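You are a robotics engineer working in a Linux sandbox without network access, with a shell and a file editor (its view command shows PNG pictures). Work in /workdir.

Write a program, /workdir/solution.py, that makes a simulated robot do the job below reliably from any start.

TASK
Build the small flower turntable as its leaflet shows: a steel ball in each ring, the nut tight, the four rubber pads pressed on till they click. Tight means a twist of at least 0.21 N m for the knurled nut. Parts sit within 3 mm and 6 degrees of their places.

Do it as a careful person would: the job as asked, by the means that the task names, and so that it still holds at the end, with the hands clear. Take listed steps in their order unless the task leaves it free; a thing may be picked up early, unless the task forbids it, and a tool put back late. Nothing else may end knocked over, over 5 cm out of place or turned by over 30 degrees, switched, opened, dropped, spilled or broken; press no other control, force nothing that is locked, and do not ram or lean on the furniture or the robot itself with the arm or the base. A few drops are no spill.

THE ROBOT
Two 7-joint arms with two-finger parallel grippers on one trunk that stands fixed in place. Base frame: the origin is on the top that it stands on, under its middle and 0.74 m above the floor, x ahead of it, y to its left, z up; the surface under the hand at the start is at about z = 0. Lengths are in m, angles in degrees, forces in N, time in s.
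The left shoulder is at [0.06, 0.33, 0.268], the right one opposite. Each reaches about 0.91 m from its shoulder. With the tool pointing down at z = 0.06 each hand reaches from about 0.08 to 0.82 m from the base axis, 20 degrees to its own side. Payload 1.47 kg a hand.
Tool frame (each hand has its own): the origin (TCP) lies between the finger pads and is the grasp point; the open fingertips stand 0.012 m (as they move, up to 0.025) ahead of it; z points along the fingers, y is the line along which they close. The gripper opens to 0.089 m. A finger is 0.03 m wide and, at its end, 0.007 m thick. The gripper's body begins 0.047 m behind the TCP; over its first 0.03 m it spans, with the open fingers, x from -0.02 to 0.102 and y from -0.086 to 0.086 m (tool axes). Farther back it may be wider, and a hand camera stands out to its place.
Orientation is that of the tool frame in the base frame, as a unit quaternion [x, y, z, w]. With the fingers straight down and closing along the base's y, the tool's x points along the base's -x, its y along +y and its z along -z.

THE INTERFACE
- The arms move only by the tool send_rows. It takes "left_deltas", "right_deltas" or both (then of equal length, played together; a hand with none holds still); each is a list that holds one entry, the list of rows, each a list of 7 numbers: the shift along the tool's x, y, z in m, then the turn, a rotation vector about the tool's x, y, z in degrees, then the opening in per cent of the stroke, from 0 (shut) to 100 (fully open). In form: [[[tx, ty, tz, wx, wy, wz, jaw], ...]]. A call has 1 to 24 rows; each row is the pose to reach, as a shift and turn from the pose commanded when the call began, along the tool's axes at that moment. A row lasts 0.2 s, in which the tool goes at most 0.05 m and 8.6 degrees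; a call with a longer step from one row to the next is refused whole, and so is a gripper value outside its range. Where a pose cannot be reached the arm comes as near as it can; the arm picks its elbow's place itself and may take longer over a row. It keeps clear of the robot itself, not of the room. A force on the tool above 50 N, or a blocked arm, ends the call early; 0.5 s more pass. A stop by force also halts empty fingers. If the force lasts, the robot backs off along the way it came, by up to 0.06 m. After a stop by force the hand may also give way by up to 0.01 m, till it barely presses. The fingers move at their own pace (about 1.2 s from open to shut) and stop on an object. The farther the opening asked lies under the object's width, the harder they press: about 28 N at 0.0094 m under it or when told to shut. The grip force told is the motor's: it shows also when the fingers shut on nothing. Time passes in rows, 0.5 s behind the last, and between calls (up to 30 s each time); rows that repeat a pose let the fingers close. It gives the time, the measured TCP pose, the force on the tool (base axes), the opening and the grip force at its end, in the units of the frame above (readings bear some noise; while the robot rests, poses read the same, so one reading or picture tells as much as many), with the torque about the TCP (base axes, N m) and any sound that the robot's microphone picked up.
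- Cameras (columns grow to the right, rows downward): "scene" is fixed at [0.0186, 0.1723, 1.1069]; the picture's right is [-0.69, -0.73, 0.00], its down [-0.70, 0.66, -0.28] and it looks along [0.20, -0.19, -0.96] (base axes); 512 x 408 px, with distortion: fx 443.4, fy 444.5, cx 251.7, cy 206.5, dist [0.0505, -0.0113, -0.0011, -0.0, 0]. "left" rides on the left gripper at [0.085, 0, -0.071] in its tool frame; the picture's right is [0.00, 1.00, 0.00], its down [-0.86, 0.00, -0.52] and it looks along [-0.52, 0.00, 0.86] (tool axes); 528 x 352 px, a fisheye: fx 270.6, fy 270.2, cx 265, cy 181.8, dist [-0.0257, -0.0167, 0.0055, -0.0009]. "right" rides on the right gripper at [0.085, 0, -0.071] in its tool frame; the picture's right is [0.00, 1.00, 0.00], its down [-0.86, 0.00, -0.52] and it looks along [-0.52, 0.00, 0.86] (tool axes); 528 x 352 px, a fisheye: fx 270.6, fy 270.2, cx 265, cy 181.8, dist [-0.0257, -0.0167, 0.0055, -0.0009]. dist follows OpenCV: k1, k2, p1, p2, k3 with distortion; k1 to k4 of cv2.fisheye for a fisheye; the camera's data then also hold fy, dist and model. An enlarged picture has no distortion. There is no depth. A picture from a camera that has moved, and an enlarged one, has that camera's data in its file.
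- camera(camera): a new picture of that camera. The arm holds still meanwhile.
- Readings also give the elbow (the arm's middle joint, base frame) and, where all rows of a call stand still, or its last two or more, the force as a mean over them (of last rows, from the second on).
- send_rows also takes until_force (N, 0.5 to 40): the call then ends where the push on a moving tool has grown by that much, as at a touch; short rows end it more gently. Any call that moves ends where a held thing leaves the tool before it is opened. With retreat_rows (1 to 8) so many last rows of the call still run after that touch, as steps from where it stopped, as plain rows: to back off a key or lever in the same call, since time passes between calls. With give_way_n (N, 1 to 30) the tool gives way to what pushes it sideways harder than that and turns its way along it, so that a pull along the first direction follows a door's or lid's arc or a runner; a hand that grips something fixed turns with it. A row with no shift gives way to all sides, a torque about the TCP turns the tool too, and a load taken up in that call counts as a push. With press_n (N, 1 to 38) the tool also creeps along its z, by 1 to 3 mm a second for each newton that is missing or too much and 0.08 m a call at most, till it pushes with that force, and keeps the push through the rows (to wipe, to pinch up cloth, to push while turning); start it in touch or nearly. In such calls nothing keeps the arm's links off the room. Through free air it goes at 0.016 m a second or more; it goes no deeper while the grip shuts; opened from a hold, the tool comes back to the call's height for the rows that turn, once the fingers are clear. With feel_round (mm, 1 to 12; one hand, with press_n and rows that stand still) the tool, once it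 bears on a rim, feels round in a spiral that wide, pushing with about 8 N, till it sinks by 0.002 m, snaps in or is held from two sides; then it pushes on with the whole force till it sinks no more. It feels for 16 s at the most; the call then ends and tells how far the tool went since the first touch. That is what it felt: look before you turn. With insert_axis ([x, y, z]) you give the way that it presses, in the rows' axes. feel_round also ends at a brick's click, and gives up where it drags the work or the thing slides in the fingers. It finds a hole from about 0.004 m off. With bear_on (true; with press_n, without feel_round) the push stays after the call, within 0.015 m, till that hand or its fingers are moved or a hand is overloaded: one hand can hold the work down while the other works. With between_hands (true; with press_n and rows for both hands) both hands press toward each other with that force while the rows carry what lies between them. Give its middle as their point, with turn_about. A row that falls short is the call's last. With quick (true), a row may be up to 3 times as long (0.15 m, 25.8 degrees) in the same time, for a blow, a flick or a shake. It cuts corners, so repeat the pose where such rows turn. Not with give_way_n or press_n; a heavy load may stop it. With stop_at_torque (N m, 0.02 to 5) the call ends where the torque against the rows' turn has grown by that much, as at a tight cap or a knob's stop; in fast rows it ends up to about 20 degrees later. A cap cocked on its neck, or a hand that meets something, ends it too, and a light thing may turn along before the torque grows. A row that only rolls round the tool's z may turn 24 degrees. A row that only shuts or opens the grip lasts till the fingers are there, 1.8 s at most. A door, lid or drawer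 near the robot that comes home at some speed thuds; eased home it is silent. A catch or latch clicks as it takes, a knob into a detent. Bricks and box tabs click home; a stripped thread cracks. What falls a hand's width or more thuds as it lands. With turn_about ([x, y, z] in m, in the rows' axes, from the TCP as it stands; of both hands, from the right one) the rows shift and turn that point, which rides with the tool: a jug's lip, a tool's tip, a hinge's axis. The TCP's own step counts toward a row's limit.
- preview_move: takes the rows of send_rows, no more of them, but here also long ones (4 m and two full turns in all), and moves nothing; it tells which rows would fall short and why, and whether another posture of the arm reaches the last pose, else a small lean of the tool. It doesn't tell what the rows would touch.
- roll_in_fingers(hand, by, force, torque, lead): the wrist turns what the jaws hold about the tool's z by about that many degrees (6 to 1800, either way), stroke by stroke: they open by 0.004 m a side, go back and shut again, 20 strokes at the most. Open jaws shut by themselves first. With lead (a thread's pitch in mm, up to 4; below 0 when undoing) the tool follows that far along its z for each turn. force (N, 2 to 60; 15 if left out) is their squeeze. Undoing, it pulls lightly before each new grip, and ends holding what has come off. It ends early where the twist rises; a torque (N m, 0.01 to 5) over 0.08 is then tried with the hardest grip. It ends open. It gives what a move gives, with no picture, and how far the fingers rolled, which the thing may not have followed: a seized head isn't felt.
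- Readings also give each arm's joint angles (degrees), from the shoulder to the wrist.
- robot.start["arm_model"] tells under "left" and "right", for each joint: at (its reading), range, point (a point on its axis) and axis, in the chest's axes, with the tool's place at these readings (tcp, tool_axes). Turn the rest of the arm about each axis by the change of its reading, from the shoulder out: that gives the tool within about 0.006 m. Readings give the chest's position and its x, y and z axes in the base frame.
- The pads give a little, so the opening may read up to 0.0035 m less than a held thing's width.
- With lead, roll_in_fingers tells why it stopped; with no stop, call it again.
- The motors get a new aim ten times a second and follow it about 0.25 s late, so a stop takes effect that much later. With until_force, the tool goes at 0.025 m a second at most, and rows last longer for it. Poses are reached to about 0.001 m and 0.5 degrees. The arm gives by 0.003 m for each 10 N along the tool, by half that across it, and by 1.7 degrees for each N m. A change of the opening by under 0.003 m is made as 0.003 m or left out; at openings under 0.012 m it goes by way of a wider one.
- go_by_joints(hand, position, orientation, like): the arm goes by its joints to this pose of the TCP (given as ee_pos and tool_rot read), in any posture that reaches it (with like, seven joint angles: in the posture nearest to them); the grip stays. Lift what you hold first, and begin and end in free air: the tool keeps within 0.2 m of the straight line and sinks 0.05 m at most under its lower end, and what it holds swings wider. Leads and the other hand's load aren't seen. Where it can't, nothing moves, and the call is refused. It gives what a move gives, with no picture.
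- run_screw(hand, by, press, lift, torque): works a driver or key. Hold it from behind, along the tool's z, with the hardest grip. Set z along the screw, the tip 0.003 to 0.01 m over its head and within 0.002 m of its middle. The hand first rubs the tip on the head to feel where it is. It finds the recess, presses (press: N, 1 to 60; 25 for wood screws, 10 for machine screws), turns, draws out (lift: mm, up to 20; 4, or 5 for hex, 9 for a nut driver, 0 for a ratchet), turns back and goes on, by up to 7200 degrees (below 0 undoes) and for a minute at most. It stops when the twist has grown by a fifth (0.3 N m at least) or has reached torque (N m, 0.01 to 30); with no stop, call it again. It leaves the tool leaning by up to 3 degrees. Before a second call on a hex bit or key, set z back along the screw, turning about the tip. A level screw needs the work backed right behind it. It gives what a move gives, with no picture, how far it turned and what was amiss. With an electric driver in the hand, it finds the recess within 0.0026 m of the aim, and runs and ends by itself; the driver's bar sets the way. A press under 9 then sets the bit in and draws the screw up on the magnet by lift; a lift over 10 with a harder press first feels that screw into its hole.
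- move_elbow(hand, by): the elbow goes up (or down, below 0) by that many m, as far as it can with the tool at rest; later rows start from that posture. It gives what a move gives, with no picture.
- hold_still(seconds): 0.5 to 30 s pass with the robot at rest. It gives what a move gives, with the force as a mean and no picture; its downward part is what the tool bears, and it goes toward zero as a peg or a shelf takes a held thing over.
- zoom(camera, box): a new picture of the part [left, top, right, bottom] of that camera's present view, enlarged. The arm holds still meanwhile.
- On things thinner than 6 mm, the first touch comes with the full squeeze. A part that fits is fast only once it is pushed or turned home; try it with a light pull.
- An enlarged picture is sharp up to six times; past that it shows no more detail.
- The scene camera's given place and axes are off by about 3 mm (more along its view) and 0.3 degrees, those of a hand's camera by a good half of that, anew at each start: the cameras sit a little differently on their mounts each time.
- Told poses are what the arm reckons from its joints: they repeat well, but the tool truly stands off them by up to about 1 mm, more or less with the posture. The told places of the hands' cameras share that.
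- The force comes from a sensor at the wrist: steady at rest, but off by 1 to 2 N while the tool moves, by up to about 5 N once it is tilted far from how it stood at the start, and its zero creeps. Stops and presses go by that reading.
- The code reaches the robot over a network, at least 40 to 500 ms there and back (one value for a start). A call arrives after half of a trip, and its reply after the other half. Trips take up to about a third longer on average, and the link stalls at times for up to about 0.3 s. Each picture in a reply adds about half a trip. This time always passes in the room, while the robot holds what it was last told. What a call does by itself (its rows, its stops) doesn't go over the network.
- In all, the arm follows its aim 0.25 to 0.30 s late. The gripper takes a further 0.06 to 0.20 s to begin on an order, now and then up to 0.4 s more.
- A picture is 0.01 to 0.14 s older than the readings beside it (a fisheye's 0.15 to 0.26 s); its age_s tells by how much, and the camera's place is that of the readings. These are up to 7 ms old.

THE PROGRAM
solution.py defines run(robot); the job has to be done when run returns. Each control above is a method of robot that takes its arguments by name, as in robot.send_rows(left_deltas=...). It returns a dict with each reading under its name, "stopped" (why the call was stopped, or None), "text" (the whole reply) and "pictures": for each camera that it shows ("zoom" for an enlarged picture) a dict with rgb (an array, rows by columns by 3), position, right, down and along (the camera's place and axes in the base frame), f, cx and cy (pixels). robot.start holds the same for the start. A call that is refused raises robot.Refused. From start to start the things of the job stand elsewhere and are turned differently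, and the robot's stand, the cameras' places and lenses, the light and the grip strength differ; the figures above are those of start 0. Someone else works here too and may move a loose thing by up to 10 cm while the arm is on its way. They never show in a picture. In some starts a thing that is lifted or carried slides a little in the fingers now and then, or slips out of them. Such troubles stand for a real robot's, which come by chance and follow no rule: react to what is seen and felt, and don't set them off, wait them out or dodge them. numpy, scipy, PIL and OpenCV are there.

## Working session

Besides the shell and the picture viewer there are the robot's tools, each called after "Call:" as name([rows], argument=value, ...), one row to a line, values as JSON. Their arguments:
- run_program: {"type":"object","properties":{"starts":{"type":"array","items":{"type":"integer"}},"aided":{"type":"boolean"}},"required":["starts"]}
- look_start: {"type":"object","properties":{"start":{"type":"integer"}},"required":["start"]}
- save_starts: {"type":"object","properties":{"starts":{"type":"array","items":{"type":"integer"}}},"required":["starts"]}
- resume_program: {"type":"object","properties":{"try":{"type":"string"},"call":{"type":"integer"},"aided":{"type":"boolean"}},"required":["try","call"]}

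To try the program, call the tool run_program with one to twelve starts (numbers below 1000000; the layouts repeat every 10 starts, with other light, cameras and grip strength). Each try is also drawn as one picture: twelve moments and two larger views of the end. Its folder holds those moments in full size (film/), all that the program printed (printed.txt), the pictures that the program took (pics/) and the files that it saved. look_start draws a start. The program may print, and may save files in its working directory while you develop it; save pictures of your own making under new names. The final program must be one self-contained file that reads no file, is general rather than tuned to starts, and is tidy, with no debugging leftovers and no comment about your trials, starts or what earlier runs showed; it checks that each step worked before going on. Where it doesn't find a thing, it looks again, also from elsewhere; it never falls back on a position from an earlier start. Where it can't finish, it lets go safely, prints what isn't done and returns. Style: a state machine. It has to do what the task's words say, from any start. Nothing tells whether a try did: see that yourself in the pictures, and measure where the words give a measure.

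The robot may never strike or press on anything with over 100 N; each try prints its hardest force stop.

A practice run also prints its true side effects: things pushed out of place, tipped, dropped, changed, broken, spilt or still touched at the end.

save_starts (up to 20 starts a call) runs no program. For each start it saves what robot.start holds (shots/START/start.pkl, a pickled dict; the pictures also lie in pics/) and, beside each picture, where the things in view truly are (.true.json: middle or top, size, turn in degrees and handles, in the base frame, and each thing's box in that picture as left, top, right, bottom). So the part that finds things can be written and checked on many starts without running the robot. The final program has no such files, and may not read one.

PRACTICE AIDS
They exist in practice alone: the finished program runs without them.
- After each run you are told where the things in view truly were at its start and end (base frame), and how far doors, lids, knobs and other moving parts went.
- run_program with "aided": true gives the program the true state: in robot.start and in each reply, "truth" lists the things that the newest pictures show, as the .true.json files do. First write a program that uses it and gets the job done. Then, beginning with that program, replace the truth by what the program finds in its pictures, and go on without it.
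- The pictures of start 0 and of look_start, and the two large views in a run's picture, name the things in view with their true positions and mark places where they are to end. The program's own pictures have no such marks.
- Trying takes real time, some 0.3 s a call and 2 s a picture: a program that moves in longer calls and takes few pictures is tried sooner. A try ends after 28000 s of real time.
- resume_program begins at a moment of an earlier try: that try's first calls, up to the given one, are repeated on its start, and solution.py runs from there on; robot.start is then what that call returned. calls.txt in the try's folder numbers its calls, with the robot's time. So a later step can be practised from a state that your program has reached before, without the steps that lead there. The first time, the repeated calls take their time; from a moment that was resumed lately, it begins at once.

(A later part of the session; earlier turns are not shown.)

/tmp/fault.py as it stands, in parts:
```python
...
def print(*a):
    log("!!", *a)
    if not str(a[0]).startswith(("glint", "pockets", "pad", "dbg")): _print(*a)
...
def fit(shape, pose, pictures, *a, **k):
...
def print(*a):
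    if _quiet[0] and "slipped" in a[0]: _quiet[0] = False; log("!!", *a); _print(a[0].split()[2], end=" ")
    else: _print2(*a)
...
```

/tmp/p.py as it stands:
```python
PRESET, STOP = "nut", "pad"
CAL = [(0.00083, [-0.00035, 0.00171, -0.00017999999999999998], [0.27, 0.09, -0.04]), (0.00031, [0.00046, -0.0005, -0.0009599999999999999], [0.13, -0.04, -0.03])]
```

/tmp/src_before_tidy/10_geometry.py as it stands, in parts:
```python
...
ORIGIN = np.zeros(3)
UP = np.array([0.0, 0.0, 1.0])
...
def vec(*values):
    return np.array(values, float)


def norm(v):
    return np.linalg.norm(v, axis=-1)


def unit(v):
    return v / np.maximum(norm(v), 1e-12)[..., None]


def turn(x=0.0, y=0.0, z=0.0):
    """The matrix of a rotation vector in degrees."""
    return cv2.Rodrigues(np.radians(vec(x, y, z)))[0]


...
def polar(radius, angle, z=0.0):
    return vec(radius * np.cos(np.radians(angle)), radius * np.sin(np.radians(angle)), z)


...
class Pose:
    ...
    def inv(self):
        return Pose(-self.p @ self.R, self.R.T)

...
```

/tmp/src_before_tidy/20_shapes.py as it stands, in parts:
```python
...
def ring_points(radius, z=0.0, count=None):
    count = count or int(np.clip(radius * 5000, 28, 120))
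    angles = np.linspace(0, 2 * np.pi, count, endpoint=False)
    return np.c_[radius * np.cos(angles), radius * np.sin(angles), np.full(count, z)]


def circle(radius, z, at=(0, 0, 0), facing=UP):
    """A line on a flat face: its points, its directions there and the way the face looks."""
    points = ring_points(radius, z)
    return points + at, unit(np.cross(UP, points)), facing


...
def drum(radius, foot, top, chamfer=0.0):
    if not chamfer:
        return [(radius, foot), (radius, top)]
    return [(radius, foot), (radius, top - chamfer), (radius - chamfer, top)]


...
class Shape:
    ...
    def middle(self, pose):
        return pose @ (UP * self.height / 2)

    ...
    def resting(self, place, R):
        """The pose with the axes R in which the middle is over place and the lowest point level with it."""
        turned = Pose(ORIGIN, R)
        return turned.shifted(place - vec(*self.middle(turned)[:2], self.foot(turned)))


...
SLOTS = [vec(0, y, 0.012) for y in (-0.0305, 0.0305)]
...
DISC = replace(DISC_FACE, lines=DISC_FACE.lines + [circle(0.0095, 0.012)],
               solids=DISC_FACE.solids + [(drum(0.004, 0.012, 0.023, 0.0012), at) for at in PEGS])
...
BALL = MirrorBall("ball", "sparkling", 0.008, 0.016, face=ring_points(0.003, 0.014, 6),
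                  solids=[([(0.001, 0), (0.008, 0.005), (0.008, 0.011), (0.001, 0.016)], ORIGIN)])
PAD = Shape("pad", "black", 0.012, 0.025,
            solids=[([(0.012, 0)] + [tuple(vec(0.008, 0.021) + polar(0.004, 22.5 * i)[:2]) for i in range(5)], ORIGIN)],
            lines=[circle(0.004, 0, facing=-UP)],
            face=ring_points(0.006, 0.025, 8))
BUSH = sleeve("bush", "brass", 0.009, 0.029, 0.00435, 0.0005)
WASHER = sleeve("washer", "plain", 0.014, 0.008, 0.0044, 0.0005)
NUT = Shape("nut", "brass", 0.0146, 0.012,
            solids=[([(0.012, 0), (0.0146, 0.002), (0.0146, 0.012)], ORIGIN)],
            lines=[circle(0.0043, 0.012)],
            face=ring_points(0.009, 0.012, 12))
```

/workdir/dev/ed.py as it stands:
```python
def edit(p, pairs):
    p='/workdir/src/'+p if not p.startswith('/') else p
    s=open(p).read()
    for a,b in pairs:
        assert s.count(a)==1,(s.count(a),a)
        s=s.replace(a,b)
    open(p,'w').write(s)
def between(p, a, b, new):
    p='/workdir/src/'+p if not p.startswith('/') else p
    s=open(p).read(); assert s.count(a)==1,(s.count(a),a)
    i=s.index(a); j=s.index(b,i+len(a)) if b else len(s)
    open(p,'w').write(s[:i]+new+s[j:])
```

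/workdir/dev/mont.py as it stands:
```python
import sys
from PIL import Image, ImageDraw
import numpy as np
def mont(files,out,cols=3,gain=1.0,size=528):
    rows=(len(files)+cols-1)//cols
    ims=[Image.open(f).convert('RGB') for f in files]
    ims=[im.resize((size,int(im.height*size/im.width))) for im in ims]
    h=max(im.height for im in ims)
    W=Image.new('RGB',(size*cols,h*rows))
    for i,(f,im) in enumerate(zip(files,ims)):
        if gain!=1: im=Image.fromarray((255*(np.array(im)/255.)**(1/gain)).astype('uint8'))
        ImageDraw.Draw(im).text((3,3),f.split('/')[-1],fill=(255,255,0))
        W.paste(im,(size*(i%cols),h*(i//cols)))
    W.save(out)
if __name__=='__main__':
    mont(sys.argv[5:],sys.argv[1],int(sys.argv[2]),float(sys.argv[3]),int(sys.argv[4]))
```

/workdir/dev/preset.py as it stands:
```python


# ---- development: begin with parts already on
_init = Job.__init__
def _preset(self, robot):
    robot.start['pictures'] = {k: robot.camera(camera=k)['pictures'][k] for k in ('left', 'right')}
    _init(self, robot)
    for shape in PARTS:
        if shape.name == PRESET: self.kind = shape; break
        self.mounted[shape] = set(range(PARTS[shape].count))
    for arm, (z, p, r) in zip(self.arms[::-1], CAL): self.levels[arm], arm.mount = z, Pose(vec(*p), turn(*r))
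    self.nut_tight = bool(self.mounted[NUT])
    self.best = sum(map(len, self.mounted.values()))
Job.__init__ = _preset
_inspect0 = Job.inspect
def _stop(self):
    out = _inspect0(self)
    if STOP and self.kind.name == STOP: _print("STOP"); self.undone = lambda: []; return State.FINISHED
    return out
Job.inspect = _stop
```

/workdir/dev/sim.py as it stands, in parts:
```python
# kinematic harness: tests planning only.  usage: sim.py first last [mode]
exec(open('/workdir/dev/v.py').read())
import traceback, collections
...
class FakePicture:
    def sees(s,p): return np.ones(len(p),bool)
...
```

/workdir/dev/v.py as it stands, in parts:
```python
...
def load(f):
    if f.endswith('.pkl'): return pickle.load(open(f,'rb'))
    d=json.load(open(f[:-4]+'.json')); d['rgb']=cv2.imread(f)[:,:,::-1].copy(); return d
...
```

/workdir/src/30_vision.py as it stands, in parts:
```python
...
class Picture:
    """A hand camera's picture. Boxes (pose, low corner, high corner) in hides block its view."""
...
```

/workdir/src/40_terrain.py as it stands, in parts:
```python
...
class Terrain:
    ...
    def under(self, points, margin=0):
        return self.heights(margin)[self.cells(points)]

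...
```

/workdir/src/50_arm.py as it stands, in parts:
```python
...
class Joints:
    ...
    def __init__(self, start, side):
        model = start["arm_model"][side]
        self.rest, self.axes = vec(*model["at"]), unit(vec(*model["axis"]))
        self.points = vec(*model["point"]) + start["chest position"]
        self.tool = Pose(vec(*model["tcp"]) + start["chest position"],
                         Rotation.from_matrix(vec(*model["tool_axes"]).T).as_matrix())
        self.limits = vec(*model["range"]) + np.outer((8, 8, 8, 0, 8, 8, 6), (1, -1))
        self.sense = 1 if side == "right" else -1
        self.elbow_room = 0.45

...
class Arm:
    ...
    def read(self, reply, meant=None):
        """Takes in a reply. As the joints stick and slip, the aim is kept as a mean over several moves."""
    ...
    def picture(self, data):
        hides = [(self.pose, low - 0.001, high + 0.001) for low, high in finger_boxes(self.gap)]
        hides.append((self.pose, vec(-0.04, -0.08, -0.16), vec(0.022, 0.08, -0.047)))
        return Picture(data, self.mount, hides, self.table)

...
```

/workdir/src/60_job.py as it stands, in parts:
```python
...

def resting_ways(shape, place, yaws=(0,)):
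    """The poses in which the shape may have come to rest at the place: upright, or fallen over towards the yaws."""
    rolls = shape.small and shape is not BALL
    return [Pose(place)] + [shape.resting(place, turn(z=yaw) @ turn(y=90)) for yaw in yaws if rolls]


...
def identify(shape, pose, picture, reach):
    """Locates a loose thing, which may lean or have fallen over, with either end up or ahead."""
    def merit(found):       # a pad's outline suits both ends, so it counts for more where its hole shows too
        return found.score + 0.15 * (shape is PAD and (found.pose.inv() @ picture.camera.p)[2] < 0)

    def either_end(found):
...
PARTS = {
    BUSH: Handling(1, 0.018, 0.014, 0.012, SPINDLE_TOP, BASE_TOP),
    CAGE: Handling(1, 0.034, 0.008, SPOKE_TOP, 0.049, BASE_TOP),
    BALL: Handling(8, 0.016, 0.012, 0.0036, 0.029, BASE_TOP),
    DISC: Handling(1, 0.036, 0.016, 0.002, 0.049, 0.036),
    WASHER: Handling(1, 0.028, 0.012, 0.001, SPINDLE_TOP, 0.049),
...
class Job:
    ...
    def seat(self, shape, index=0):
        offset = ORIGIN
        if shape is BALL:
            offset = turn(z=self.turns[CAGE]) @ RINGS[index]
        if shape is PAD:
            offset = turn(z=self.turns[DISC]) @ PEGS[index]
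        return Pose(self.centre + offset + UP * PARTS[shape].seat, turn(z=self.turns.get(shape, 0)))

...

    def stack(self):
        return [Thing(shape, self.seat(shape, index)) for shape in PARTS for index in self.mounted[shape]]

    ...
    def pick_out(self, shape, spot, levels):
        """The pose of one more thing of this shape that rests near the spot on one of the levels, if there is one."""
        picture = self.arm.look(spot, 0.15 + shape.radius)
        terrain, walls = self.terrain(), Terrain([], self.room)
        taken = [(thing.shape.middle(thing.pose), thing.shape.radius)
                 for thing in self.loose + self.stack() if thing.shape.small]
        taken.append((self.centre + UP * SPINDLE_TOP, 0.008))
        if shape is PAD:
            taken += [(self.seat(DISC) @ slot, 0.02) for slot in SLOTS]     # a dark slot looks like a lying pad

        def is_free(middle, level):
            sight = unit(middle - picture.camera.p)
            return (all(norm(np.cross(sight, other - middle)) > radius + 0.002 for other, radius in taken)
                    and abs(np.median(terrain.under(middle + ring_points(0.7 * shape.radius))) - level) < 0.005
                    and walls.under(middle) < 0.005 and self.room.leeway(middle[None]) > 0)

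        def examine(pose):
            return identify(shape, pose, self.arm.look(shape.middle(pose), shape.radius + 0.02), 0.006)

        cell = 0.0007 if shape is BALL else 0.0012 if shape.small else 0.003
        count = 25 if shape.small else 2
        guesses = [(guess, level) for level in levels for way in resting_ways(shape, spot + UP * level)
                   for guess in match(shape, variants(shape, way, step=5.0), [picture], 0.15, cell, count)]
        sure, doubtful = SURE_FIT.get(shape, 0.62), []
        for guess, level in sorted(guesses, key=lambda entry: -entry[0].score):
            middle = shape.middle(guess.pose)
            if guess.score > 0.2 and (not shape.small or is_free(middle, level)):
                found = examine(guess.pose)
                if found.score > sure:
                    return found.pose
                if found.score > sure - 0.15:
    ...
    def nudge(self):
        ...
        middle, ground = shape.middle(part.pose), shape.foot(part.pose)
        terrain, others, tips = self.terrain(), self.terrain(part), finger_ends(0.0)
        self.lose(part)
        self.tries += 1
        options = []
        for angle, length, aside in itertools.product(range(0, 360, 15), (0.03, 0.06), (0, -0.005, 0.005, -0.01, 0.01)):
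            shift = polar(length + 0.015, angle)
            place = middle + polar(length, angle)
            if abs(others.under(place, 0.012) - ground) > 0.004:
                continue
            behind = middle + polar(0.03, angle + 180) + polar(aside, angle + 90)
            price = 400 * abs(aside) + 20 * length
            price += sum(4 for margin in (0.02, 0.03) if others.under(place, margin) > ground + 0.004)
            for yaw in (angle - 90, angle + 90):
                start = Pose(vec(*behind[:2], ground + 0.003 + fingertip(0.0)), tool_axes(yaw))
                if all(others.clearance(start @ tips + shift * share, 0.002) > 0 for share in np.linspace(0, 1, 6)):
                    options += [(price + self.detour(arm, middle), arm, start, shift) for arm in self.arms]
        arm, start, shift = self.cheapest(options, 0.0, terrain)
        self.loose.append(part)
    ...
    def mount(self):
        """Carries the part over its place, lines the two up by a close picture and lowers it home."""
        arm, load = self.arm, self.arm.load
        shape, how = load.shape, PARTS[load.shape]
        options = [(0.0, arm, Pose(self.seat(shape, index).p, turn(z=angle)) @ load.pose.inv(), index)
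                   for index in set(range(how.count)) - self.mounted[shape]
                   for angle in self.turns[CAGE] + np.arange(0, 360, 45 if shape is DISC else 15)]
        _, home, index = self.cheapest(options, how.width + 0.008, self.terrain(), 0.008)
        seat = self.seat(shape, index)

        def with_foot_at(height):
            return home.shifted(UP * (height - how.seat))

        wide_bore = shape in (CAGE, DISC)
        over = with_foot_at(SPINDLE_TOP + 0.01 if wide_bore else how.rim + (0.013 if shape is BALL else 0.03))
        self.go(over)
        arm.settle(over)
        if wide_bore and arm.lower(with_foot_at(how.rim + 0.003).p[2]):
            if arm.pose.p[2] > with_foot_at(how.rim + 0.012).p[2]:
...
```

Call:
resume_program(try="044_start53", call=376)

```text
start 53: the program ran to its end; ended at 1270 s after 273 calls; force stops 0; side effects: none; picture: runs/048_start53/film.png
truly, at the start (base frame, m): green spindle base middle [0.244, 0.066, 0.035], turned -98.0 degrees; brass bush middle [0.389, -0.062, 0.015], turned -69.0 degrees; ball cage middle [0.159, -0.139, 0.005], turned -82.0 degrees; steel ball middle [0.209, -0.354, 0.019], turned -61.0 degrees; steel ball middle [0.245, -0.334, 0.019], turned -61.0 degrees; steel ball middle [0.282, -0.313, 0.019], turned -61.0 degrees; steel ball middle [0.319, -0.293, 0.019], turned -61.0 degrees; steel ball middle [0.229, -0.391, 0.019], turned -61.0 degrees; steel ball middle [0.266, -0.371, 0.019], turned -61.0 degrees; steel ball middle [0.302, -0.35, 0.019], turned -61.0 degrees; steel ball middle [0.339, -0.33, 0.019], turned -61.0 degrees; plywood disc middle [0.234, 0.31, 0.012], turned -85.0 degrees; thick washer middle [0.329, -0.2, 0.004], turned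 -79.0 degrees; knurled nut middle [0.383, -0.193, 0.006], turned -65.0 degrees; rubber pad middle [0.454, 0.203, 0.013], turned -66.0 degrees; rubber pad middle [0.379, 0.225, 0.013], turned -126.0 degrees
truly, at the end (base frame, m): green spindle base middle [0.241, 0.07, 0.035], turned -98.0 degrees; ball cage middle [0.241, 0.071, 0.025], turned -72.0 degrees; plywood disc middle [0.238, 0.076, 0.06], turned -110.0 degrees; thick washer middle [0.241, 0.07, 0.065], turned -23.0 degrees; knurled nut middle [0.205, 0.072, 0.035], turned 41.0 degrees; rubber pad middle [0.454, 0.203, 0.013], turned -66.0 degrees; rubber pad middle [0.379, 0.225, 0.013], turned -126.0 degrees; rubber pad middle [0.524, 0.254, 0.013], turned -120.0 degrees; rubber pad middle [0.4, 0.284, 0.013], turned -61.0 degrees; potted bay middle [0.294, -0.547, 0.253], turned 0.0 degrees; bay pot middle [0.3, -0.558, 0.138], turned 0.0 degrees
SEARCH: the nut is nowhere to be seen.
INSPECT: the turntable has been moved.
INSPECT: the turntable has been moved.
INSPECT: the turntable has been moved.
INSPECT: the turntable has been moved.
INSPECT: the turntable has been moved.
INSPECT: the turntable has been moved.
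INSPECT: the turntable has been moved.
Not done: nut (1 to go), pad (4 to go), tightening the nut, pressing the pads home.
```

```bash
cd /workdir/runs/048_start53 && grep -n "^==\|^!!" log.txt | head -20 | tr '\n' ';'; echo; n=$(grep -n "== search nut" log.txt | head -1 | cut -d: -f1); sed -n "$n,+24p" log.txt | cut -c1-150; n=$(grep -n "== pick nut" log.txt | head -1 | cut -d: -f1); sed -n "$((n-22)),+45p" log.txt | cut -c1-170
```

```text
1:== survey nut t=0.0;22:== calibrate nut t=724.3;23:== inspect nut t=724.3;31:== approach nut t=746.2;32:== search nut t=746.2;279:== approach nut t=752.0;280:== nudge nut t=752.0;295:== approach nut t=786.4;296:== search nut t=786.4;3653:!! SEARCH: the nut is nowhere to be seen.;3654:== recover nut t=1105.0;3655:== calibrate nut t=1105.0;3656:== inspect nut t=1105.0;3669:!! INSPECT: the turntable has been moved.;3670:== recover nut t=1117.5;3671:== calibrate nut t=1117.5;3672:== inspect nut t=1117.5;3686:!! INSPECT: the turntable has been moved.;3687:== recover nut t=1128.2;3688:== survey nut t=1128.2;
== search nut t=746.2
   750.2 l send_ n=11  p=[331.3 221.1 399.4] gap=88.9 F=[0.6, -0.4, 0.8] sw=-29 q4,7=[118, -109] out=0.394  
   752.0 l go_by n=0  p=[229.7  97.9 352.5] gap=88.9 F=[1.2, -0.4, 0.7] sw=-29 q4,7=[134, -72] out=0.405  
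    fit#7 nut score 0.21 at [157.67  90.83  62.31] moved [-1.82 -2.81 -0.29] yaw -19.4 tilt 90.0
    fit#8 nut score 0.18 at [156.19  85.62  62.68] moved [-0.11  1.47  0.08] yaw -14.8 tilt 90.0
    fit#9 nut score 0.21 at [157.88  90.24  62.67] moved [-0.9  -0.6   0.07] yaw -21.4 tilt 90.0
    fit#10 nut score 0.19 at [156.23  85.8   62.61] moved [ 1.35 -1.06  0.01] yaw -15.2 tilt 90.0
    fit#11 nut score 0.14 at [168.6   85.44  62.19] moved [-0.38 -1.4  -0.12] yaw -23.9 tilt 90.0
    fit#12 nut score 0.19 at [158.16  91.33  62.19] moved [ 0.5   0.5  -0.11] yaw -20.4 tilt 88.8
    fit#13 nut score 0.17 at [166.03  87.41  42.04] moved [-1.65 -0.89 -8.86] yaw 2.2 tilt 25.1
    fit#14 nut score 0.14 at [166.44  87.62  43.71] moved [-0.53  2.11 -7.2 ] yaw -0.4 tilt 12.9
    fit#15 nut score 0.19 at [166.22  86.91  43.8 ] moved [-0.46  0.71 -9.82] yaw 2.2 tilt 29.0
    fit#16 nut score 0.10 at [167.33  80.36  55.35] moved [1.71 0.82 1.73] yaw -2.3 tilt 30.3
    fit#17 nut score 0.10 at [162.6   79.09  47.73] moved [-0.22 -0.11 -0.27] yaw 0.0 tilt 0.0
    fit#18 nut score 0.09 at [165.45  82.41  47.91] moved [-0.18 -0.29 -0.09] yaw 0.0 tilt 0.0
    fit#19 nut score 0.11 at [166.59  85.05  48.06] moved [-0.43 -1.15  0.06] yaw 0.0 tilt 0.0
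    fit#20 nut score 0.03 at [160.81  84.76  47.99] moved [ 0.09 -0.74 -0.01] yaw 0.0 tilt 0.0
    fit#21 nut score 0.21 at [158.97  94.35  62.3 ] moved [-0.39  0.3  -0.3 ] yaw -23.4 tilt 90.0
    fit#22 nut score 0.21 at [157.33  89.84  62.32] moved [-1.33 -1.41 -0.28] yaw -19.1 tilt 90.0
    fit#23 nut score 0.19 at [158.15  90.43  62.84] moved [0.19 1.97 0.24] yaw -22.5 tilt 90.0
    fit#24 nut score 0.17 at [156.18  85.61  62.63] moved [1.46 0.11 0.03] yaw -14.7 tilt 90.0
    fit#25 nut score 0.08 at [169.9   88.46  62.28] moved [-0.08 -1.13 -0.02] yaw -28.3 tilt 90.0
    fit#26 nut score 0.10 at [152.95  72.21  62.59] moved [ 2.65 -5.35 -0.01] yaw 24.0 tilt 90.0
    fit#27 nut score 0.08 at [153.    75.64  62.56] moved [-0.09 -1.22 -0.04] yaw 24.3 tilt 90.0
    fit#28 nut score 0.07 at [151.25  76.22  62.61] moved [ 2.35 -4.14  0.01] yaw 20.5 tilt 90.0sed: invalid option -- '2'
Usage: sed [OPTION]... {script-only-if-no-other-script} [input-file]...

  -n, --quiet, --silent
                 suppress automatic printing of pattern space
      --debug
                 annotate program execution
  -e script, --expression=script
                 add the script to the commands to be executed
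  -f script-file, --file=script-file
                 add the contents of script-file to the commands to be executed
  --follow-symlinks
                 follow symlinks when processing in place
  -i[SUFFIX], --in-place[=SUFFIX]
                 edit files in place (makes backup if SUFFIX supplied)
  -l N, --line-length=N
                 specify the desired line-wrap length for the 'l' command
  --posix
                 disable all GNU extensions.
  -E, -r, --regexp-extended
                 use extended regular expressions in the script
                 (for portability use POSIX -E).
  -s, --separate
                 consider files as separate rather than as a single,
                 continuous long stream.
      --sandbox
                 operate in sandbox mode (disable e/r/w commands).
  -u, --unbuffered
                 load minimal amounts of data from the input files and flush
                 the output buffers more often
  -z, --null-data
                 separate lines by NUL characters
      --help     display this help and exit
      --version  output version information and exit

If no -e, --expression, -f, or --file option is given, then the first
non-option argument is taken as the sed script to interpret.  All
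remaining arguments are names of input files; if no input files are
specified, then the standard input is read.

GNU sed home page: <https://www.gnu.org/software/sed/>.
General help using GNU software: <https://www.gnu.org/gethelp/>.
```

```bash
cd /workdir/runs/048_start53 && sed -n "274,296p" log.txt | cut -c1-190; n=$(sed -n 278p log.txt | sed 's/.*fit#\([0-9]*\).*/\1/'); m=$(sed -n 280,295p log.txt | grep -m1 fit# | sed 's/.*fit#\([0-9]*\).*/\1/'); python3 ../../dev/mont.py /tmp/m.png 4 1.3 320 f$((n-1))_nut.jpg f${n}_nut.jpg f${m}_nut.jpg f$((m+1))_nut.jpg
```

```text
    fit#246 nut score 0.58 at [241.84  93.53  62.43] moved [ 0.47  1.   -0.17] yaw -36.1 tilt 90.0
    fit#247 nut score 0.52 at [245.43  97.    62.45] moved [-0.9  -1.29 -0.15] yaw -46.9 tilt 90.0
    fit#248 nut score 0.56 at [243.12  97.25  62.05] moved [-1.03 -0.97 -0.55] yaw -42.8 tilt 90.0
    fit#249 nut score 0.77 at [253.57  87.39  61.74] moved [ 0.53 -0.07 -0.22] yaw -44.0 tilt 90.0
    fit#250 nut score 0.82 at [253.25  87.47  61.57] moved [-0.32  0.07 -0.17] yaw -43.3 tilt 87.4
== approach nut t=752.0
== nudge nut t=752.0
   773.7 l send_ n=10  p=[280.8  93.2 135.1] gap=0.0 F=[1.0, -0.4, 0.9] sw=-57 q4,7=[152, -83] out=0.374  
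    fit#251 nut score 0.63 at [253.7   89.39  63.12] moved [-0.5  -0.03  0.52] yaw -42.9 tilt 90.0
    fit#252 nut score 0.64 at [252.63  87.56  62.13] moved [-0.2   0.75 -0.47] yaw -33.2 tilt 90.0
    fit#253 nut score 0.45 at [250.94  88.39  63.11] moved [ 0.43 -1.    0.51] yaw -56.5 tilt 90.0
    fit#254 nut score 0.66 at [253.74  88.57  62.25] moved [ 0.17  1.18 -0.35] yaw -40.1 tilt 90.0
    fit#255 nut score 0.50 at [245.08  96.49  62.68] moved [0.51 0.19 0.43] yaw -41.6 tilt 90.0
    fit#256 nut score 0.72 at [254.02  88.42  63.92] moved [ 0.28 -0.15  1.67] yaw -41.8 tilt 85.9
    fit#257 nut score 0.47 at [245.53  99.84  50.88] moved [-0.22  1.23 -0.03] yaw -0.4 tilt 17.7
    fit#258 nut score 0.38 at [249.27  87.7   56.27] moved [ 2.09 -4.    5.37] yaw 0.1 tilt 23.4
    fit#259 nut score 0.53 at [249.95  95.46  52.84] moved [ 1.4   0.06 -0.78] yaw -0.6 tilt 27.7
    fit#260 nut score 0.53 at [247.97  98.26  53.41] moved [ 0.1   1.1  -0.22] yaw 0.7 tilt 28.5
   779.9 l send_ n=21 {'until_force': 3.0} p=[281.   93.2  75.1] gap=0.0 F=[0.8, -0.3, 0.7] sw=-71 q4,7=[156, -81] out=0.365  
   784.7 l send_ n=21 {'until_force': 5.0} p=[218.3 108.1  75.6] gap=0.0 F=[1.8, -2.6, -0.2] sw=-48 q4,7=[165, -81] out=0.401 stopped in row 20 (left hand): TOUCH; the commanded pose now lie
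   786.4 l send_ n=5  p=[218.2 109.1 124.7] gap=0.0 F=[0.5, -0.7, 0.2] sw=-38 q4,7=[162, -80] out=0.413  
== approach nut t=786.4
== search nut t=786.4
```

View /tmp/m.png

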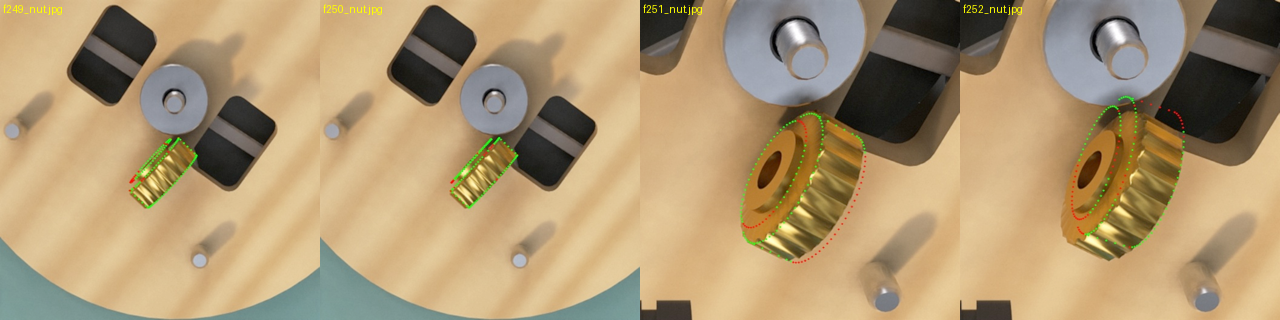

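```bash
cd /workdir && cat > /tmp/t.py <<'E'
exec(open('/workdir/dev/ed.py').read())
edit('60_job.py',[
('''def resting_ways(shape, place, yaws=(0,)):
    """The poses in which the shape may have come to rest at the place: upright, or fallen over towards the yaws."""
    rolls = shape.small and shape is not BALL
    return [Pose(place)] + [shape.resting(place, turn(z=yaw) @ turn(y=90)) for yaw in yaws if rolls]
''','''def resting_ways(shape, place, yaws):
    """The poses in which the shape may have come to rest at the place: upright, or fallen over towards the yaws."""
    return [Pose(place)] + [shape.resting(place, turn(z=yaw) @ turn(y=90)) for yaw in yaws]
'''),
("""        count = 25 if shape.small else 2
        guesses = [(guess, level) for level in levels for way in resting_ways(shape, spot + UP * level)
""","""        count, fallen = 25 if shape.small else 2, [0] if shape in (BUSH, PAD) else []
        guesses = [(guess, level) for level in levels for way in resting_ways(shape, spot + UP * level, fallen)
"""),
("""            taken += [(self.seat(DISC) @ slot, 0.02) for slot in SLOTS]     # a dark slot looks like a lying pad
""","""            taken += [(slot, 0.02) for slot in self.slots()]        # a dark slot looks like a lying pad
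"""),
("""    def stack(self):
""","""    def slots(self):
        return [self.seat(DISC) @ slot for slot in SLOTS if self.mounted[DISC]]

    def stack(self):
"""),
("""            if abs(others.under(place, 0.012) - ground) > 0.004:
                continue
""","""            way = np.linspace(middle, place, 8)[:, :2]
            falls = any(norm(way - slot[:2]).min() < min(0.035, norm(way[0] - slot[:2])) for slot in self.slots())
            if falls or abs(others.under(place, 0.012) - ground) > 0.004:
                continue
"""),
])
edit('20_shapes.py',[
("""            solids=[([(0.012, 0), (0.0146, 0.002), (0.0146, 0.012)], ORIGIN)],
            lines=[circle(0.0043, 0.012)],
""","""            solids=[(drum(0.0146, 0.002, 0.012), ORIGIN)],
            slabs=[ring_points(0.0095)],
            lines=[circle(0.0043, 0.012), circle(0.0043, 0, facing=-UP), circle(0.0095, 0, facing=-UP)],
""")])
E
python3 /tmp/t.py; cat > /tmp/n.py <<'E'
exec(open('/workdir/dev/v.py').read())
import os
d='/workdir/runs/048_start53/pics/'
fs=sorted(glob.glob(d+'*zoom*.png'))
mount=Pose(vec(-0.35,1.71,-0.18)/1000,turn(0.27,0.09,-0.04))
ims=[]
for f in fs:
    D=load(f)
    if D['position'][2]<0.25 and norm(vec(*D['position'][:2])-(0.26,0.09))<0.13 and D['f']>1000:
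        pic=Picture(D,mount)
        if not pic.sees(vec((0.25,0.092,0.062))).all(): continue
        print(f,D['position'],D['f'])
        best=None
        for r in (0.008,0.009,0.010):
          for h in (0.002,0.003,0.004):
            S=replace(NUT,solids=[(drum(0.0148,h,0.012),ORIGIN)],slabs=[ring_points(r)],lines=[circle(0.0040,0,facing=-UP),circle(r,0,facing=-UP)])
            P=S.resting(vec(0.249,0.093,0.048),turn(z=138)@turn(y=90))
            out=[]
            for yaw in (138,-42):
                P=S.resting(vec(0.249,0.093,0.048),turn(z=yaw)@turn(y=90)); out.append(fit(S,P,[pic],window=0.003))
            print(r,h,[round(o.score,2) for o in out],S.middle(max(out,key=lambda o:o.score).pose))
        break
E
python3 /tmp/n.py
```

```text
/workdir/runs/048_start53/pics/462_zoom.png [0.2586, 0.0114, 0.2063] 1296.2
0.008 0.002 [np.float64(0.75), np.float64(0.76)] [0.2481 0.0936 0.0628]
0.008 0.003 [np.float64(0.71), np.float64(0.87)] [0.2479 0.0943 0.0633]
0.008 0.004 [np.float64(0.63), np.float64(0.71)] [0.2482 0.0948 0.0628]
0.009 0.002 [np.float64(0.86), np.float64(0.76)] [0.2498 0.0937 0.0612]
0.009 0.003 [np.float64(0.91), np.float64(0.87)] [0.2499 0.0929 0.0622]
0.009 0.004 [np.float64(0.81), np.float64(0.71)] [0.2498 0.0928 0.0624]
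0.01 0.002 [np.float64(0.82), np.float64(0.76)] [0.2496 0.0937 0.0612]
0.01 0.003 [np.float64(0.81), np.float64(0.87)] [0.2479 0.0943 0.0633]
0.01 0.004 [np.float64(0.71), np.float64(0.71)] [0.2482 0.0948 0.0628]
```

```bash
cd /workdir && cat > /tmp/t.py <<'E'
exec(open('/workdir/dev/ed.py').read())
edit('20_shapes.py',[("slabs=[ring_points(0.0095)]","slabs=[ring_points(0.009)]"),("circle(0.0095, 0, facing=-UP)","circle(0.009, 0, facing=-UP)")])
edit('60_job.py',[("""    def merit(found):       # a pad's outline suits both ends, so it counts for more where its hole shows too
        return found.score + 0.15 * (shape is PAD and (found.pose.inv() @ picture.camera.p)[2] < 0)
""","""    def merit(found):       # the outline suits both ends, so a fit counts for more where the underside's lines show too
        return found.score + 0.12 * ((found.pose.inv() @ picture.camera.p)[2] < 0)
""")])
E
python3 /tmp/t.py; dev/build.sh dev/log.py dev/preset.py /tmp/p.py
```

```text
1941 solution.py
```

Call:
resume_program(try="044_start53", call=376)

```text
start 53: the program ran to its end; ended at 1528 s after 395 calls; force stops 0; side effects: none; picture: runs/049_start53/film.png
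truly, at the start (base frame, m): green spindle base middle [0.244, 0.066, 0.035], turned -98.0 degrees; brass bush middle [0.389, -0.062, 0.015], turned -69.0 degrees; ball cage middle [0.159, -0.139, 0.005], turned -82.0 degrees; steel ball middle [0.209, -0.354, 0.019], turned -61.0 degrees; steel ball middle [0.245, -0.334, 0.019], turned -61.0 degrees; steel ball middle [0.282, -0.313, 0.019], turned -61.0 degrees; steel ball middle [0.319, -0.293, 0.019], turned -61.0 degrees; steel ball middle [0.229, -0.391, 0.019], turned -61.0 degrees; steel ball middle [0.266, -0.371, 0.019], turned -61.0 degrees; steel ball middle [0.302, -0.35, 0.019], turned -61.0 degrees; steel ball middle [0.339, -0.33, 0.019], turned -61.0 degrees; plywood disc middle [0.234, 0.31, 0.012], turned -85.0 degrees; thick washer middle [0.329, -0.2, 0.004], turned -79.0 degrees; knurled nut middle [0.383, -0.193, 0.006], turned -65.0 degrees; rubber pad middle [0.454, 0.203, 0.013], turned -66.0 degrees; rubber pad middle [0.379, 0.225, 0.013], turned -126.0 degrees
truly, at the end (base frame, m): green spindle base middle [0.243, 0.065, 0.035], turned -98.0 degrees; ball cage middle [0.243, 0.066, 0.025], turned -76.0 degrees; plywood disc middle [0.242, 0.064, 0.047], turned -121.0 degrees; thick washer middle [0.243, 0.065, 0.053], turned -43.0 degrees; knurled nut middle [0.268, 0.051, 0.04], turned 81.0 degrees; rubber pad middle [0.454, 0.203, 0.013], turned -66.0 degrees; rubber pad middle [0.379, 0.225, 0.013], turned -126.0 degrees; rubber pad middle [0.524, 0.254, 0.013], turned -120.0 degrees; rubber pad middle [0.4, 0.284, 0.013], turned -61.0 degrees; potted bay middle [0.294, -0.547, 0.253], turned 0.0 degrees; bay pot middle [0.3, -0.558, 0.138], turned 0.0 degrees
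SET_DOWN: the nut slipped out of the fingers.
SEARCH: the nut is nowhere to be seen.
PICK: the fingers didn't close on the nut.
PICK: the fingers didn't get down beside the nut.
PICK: the fingers didn't get down beside the nut.
The nut isn't where it was; looking for it.
The nut isn't where it was; looking for it.
The nut isn't where it was; looking for it.
The nut isn't where it was; looking for it.
The nut isn't where it was; looking for it.
The nut isn't where it was; looking for it.
The nut isn't where it was; looking for it.
The nut isn't where it was; looking for it.
SEARCH: the nut is nowhere to be seen.
Not done: nut (1 to go), pad (4 to go), tightening the nut, pressing the pads home.
```

```bash
cd /workdir/runs/049_start53 && n=$(grep -n "== pick nut" log.txt | head -1 | cut -d: -f1); sed -n "$((n-5)),+22p" log.txt | cut -c1-210
```

```text
   826.1 l go_by n=0  p=[267.9 101.1 185.2] gap=42.1 F=[0.4, -0.6, 0.7] sw=-24 q4,7=[134, -24] out=0.398  
   831.7 l send_ n=24  p=[264.8 111.7 150.3] gap=42.1 F=[1.4, -0.3, 0.8] sw=-28 q4,7=[146, 36] out=0.410  
   836.7 l send_ n=21  p=[262.2 121.3 139.7] gap=42.1 F=[1.4, -0.7, 0.6] sw=-35 q4,7=[172, 101] out=0.413  
    fit#176 nut score 0.85 at [266.55 104.    62.7 ] moved [0.3  0.31 0.1 ] yaw -255.0 tilt 90.0
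    fit#177 nut score 0.41 at [263.49 115.39  62.42] moved [ 0.04 -0.21 -0.28] yaw -256.1 tilt 90.0
== pick nut t=836.7
   838.9 l send_ n=3  p=[262.  121.4 108.5] gap=42.1 F=[1.4, -0.9, 0.7] sw=-21 q4,7=[174, 98] out=0.439  
   842.6 l send_ n=15 {'until_force': 3.0} p=[261.7 121.8  80.3] gap=42.1 F=[1.4, -0.7, 0.8] sw=-3 q4,7=[175, 92] out=0.447  
   843.6 l send_ n=1  p=[261.8 121.8  80.3] gap=42.1 F=[1.6, -0.6, 0.8] sw=-4 q4,7=[175, 93] out=0.446  
   845.1 l send_ n=1  p=[261.9 121.7  79.3] gap=27.7 F=[1.4, -0.6, 0.8] sw=-4 q4,7=[175, 93] out=0.446  
   846.3 l send_ n=2  p=[261.6 121.5  95.5] gap=27.7 F=[0.7, -0.8, -0.3] sw=-6 q4,7=[175, 99] out=0.454  
== set_down nut t=846.3
   848.5 l send_ n=21  p=[306.9  18.9  93.6] gap=19.1 F=[1.3, -0.9, 0.8] sw=-20 q4,7=[153, 104] out=0.394 stopped in row 6 (left hand): the held thing left the tool; the commanded pose is now the  
!! SET_DOWN: the nut slipped out of the fingers.
== recover nut t=848.5
   849.7 l send_ n=1  p=[307.1  18.8  93.3] gap=27.4 F=[1.3, -0.6, 0.8] sw=-20 q4,7=[153, 104] out=0.394  
   851.3 l send_ n=4  p=[306.6  19.1 140.4] gap=27.4 F=[1.5, -0.6, 0.5] sw=-19 q4,7=[151, 108] out=0.410  
== survey nut t=851.3
   854.7 l send_ n=13  p=[330.5 220.1 399.8] gap=27.4 F=[1.0, -0.6, 0.8] sw=-22 q4,7=[119, 131] out=0.405  
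   860.1 l go_by n=0  p=[300.  330.1 519.7] gap=27.4 F=[0.8, -0.5, 0.9] sw=-21 q4,7=[95, -96] out=0.398  
   862.1 l send_ n=1  p=[300.  330.1 519.6] gap=88.9 F=[0.9, -0.5, 0.8] sw=-21 q4,7=[95, -96] out=0.398  
   863.1 l send_ n=1  p=[300.  330.1 519.6] gap=88.9 F=[0.9, -0.6, 0.9] sw=-21 q4,7=[95, -96] out=0.398  
   864.0 l go_by n=0  p=[300.  330.1 519.6] gap=88.9 F=[1.0, -0.7, 0.8] sw=-21 q4,7=[95, -96] out=0.398  
```

```bash
cd /workdir && cat > /tmp/t.py <<'E'
exec(open('/workdir/dev/ed.py').read())
edit('60_job.py',[
("""        shape, how = load.shape, PARTS[load.shape]
        options = [(0.0, arm, Pose(self.seat(shape, index).p, turn(z=angle)) @ load.pose.inv(), index)
""","""        shape, how = load.shape, PARTS[load.shape]

        def price(angle):       # the disc's slots should lie off the way along which washer and nut will come
            ways = [unit(thing.pose.p - self.centre) for thing in self.loose if thing.shape in (WASHER, NUT)]
            return sum(abs(way @ polar(1, angle + 90)) for way in ways) if shape is DISC else 0.0

        options = [(price(angle), arm, Pose(self.seat(shape, index).p, turn(z=angle)) @ load.pose.inv(), index)
""")])
E
python3 /tmp/t.py; dev/build.sh dev/log.py; (timeout 280 python3 dev/sim.py 0 5 none > /tmp/s1.txt 2>&1 &) ; timeout 280 python3 dev/sim.py 5 10 none; sleep 3; cat /tmp/s1.txt
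```

```text
1924 solution.py
5 L5  OK 13s out-0.079 
6 L6  OK 12s out-0.084 
7 L7  OK 13s out-0.083 slide cage -0.060>0.010
8 L8  OK 15s out-0.007 [disc] APPROACH: the right arm finds no way.x2; slide disc -0.007>0.006
9 L9  OK 12s out-0.005 
0 L0  OK 15s out-0.008 slide ball block -0.078>-0.038; slide disc -0.020>0.010
1 L1  OK 14s out-0.075 slide disc -0.050>0.007
2 L2  OK 12s out-0.088 
3 L3  OK 13s out0.007 slide disc -0.055>0.014
4 L4  OK 12s out-0.091 
```

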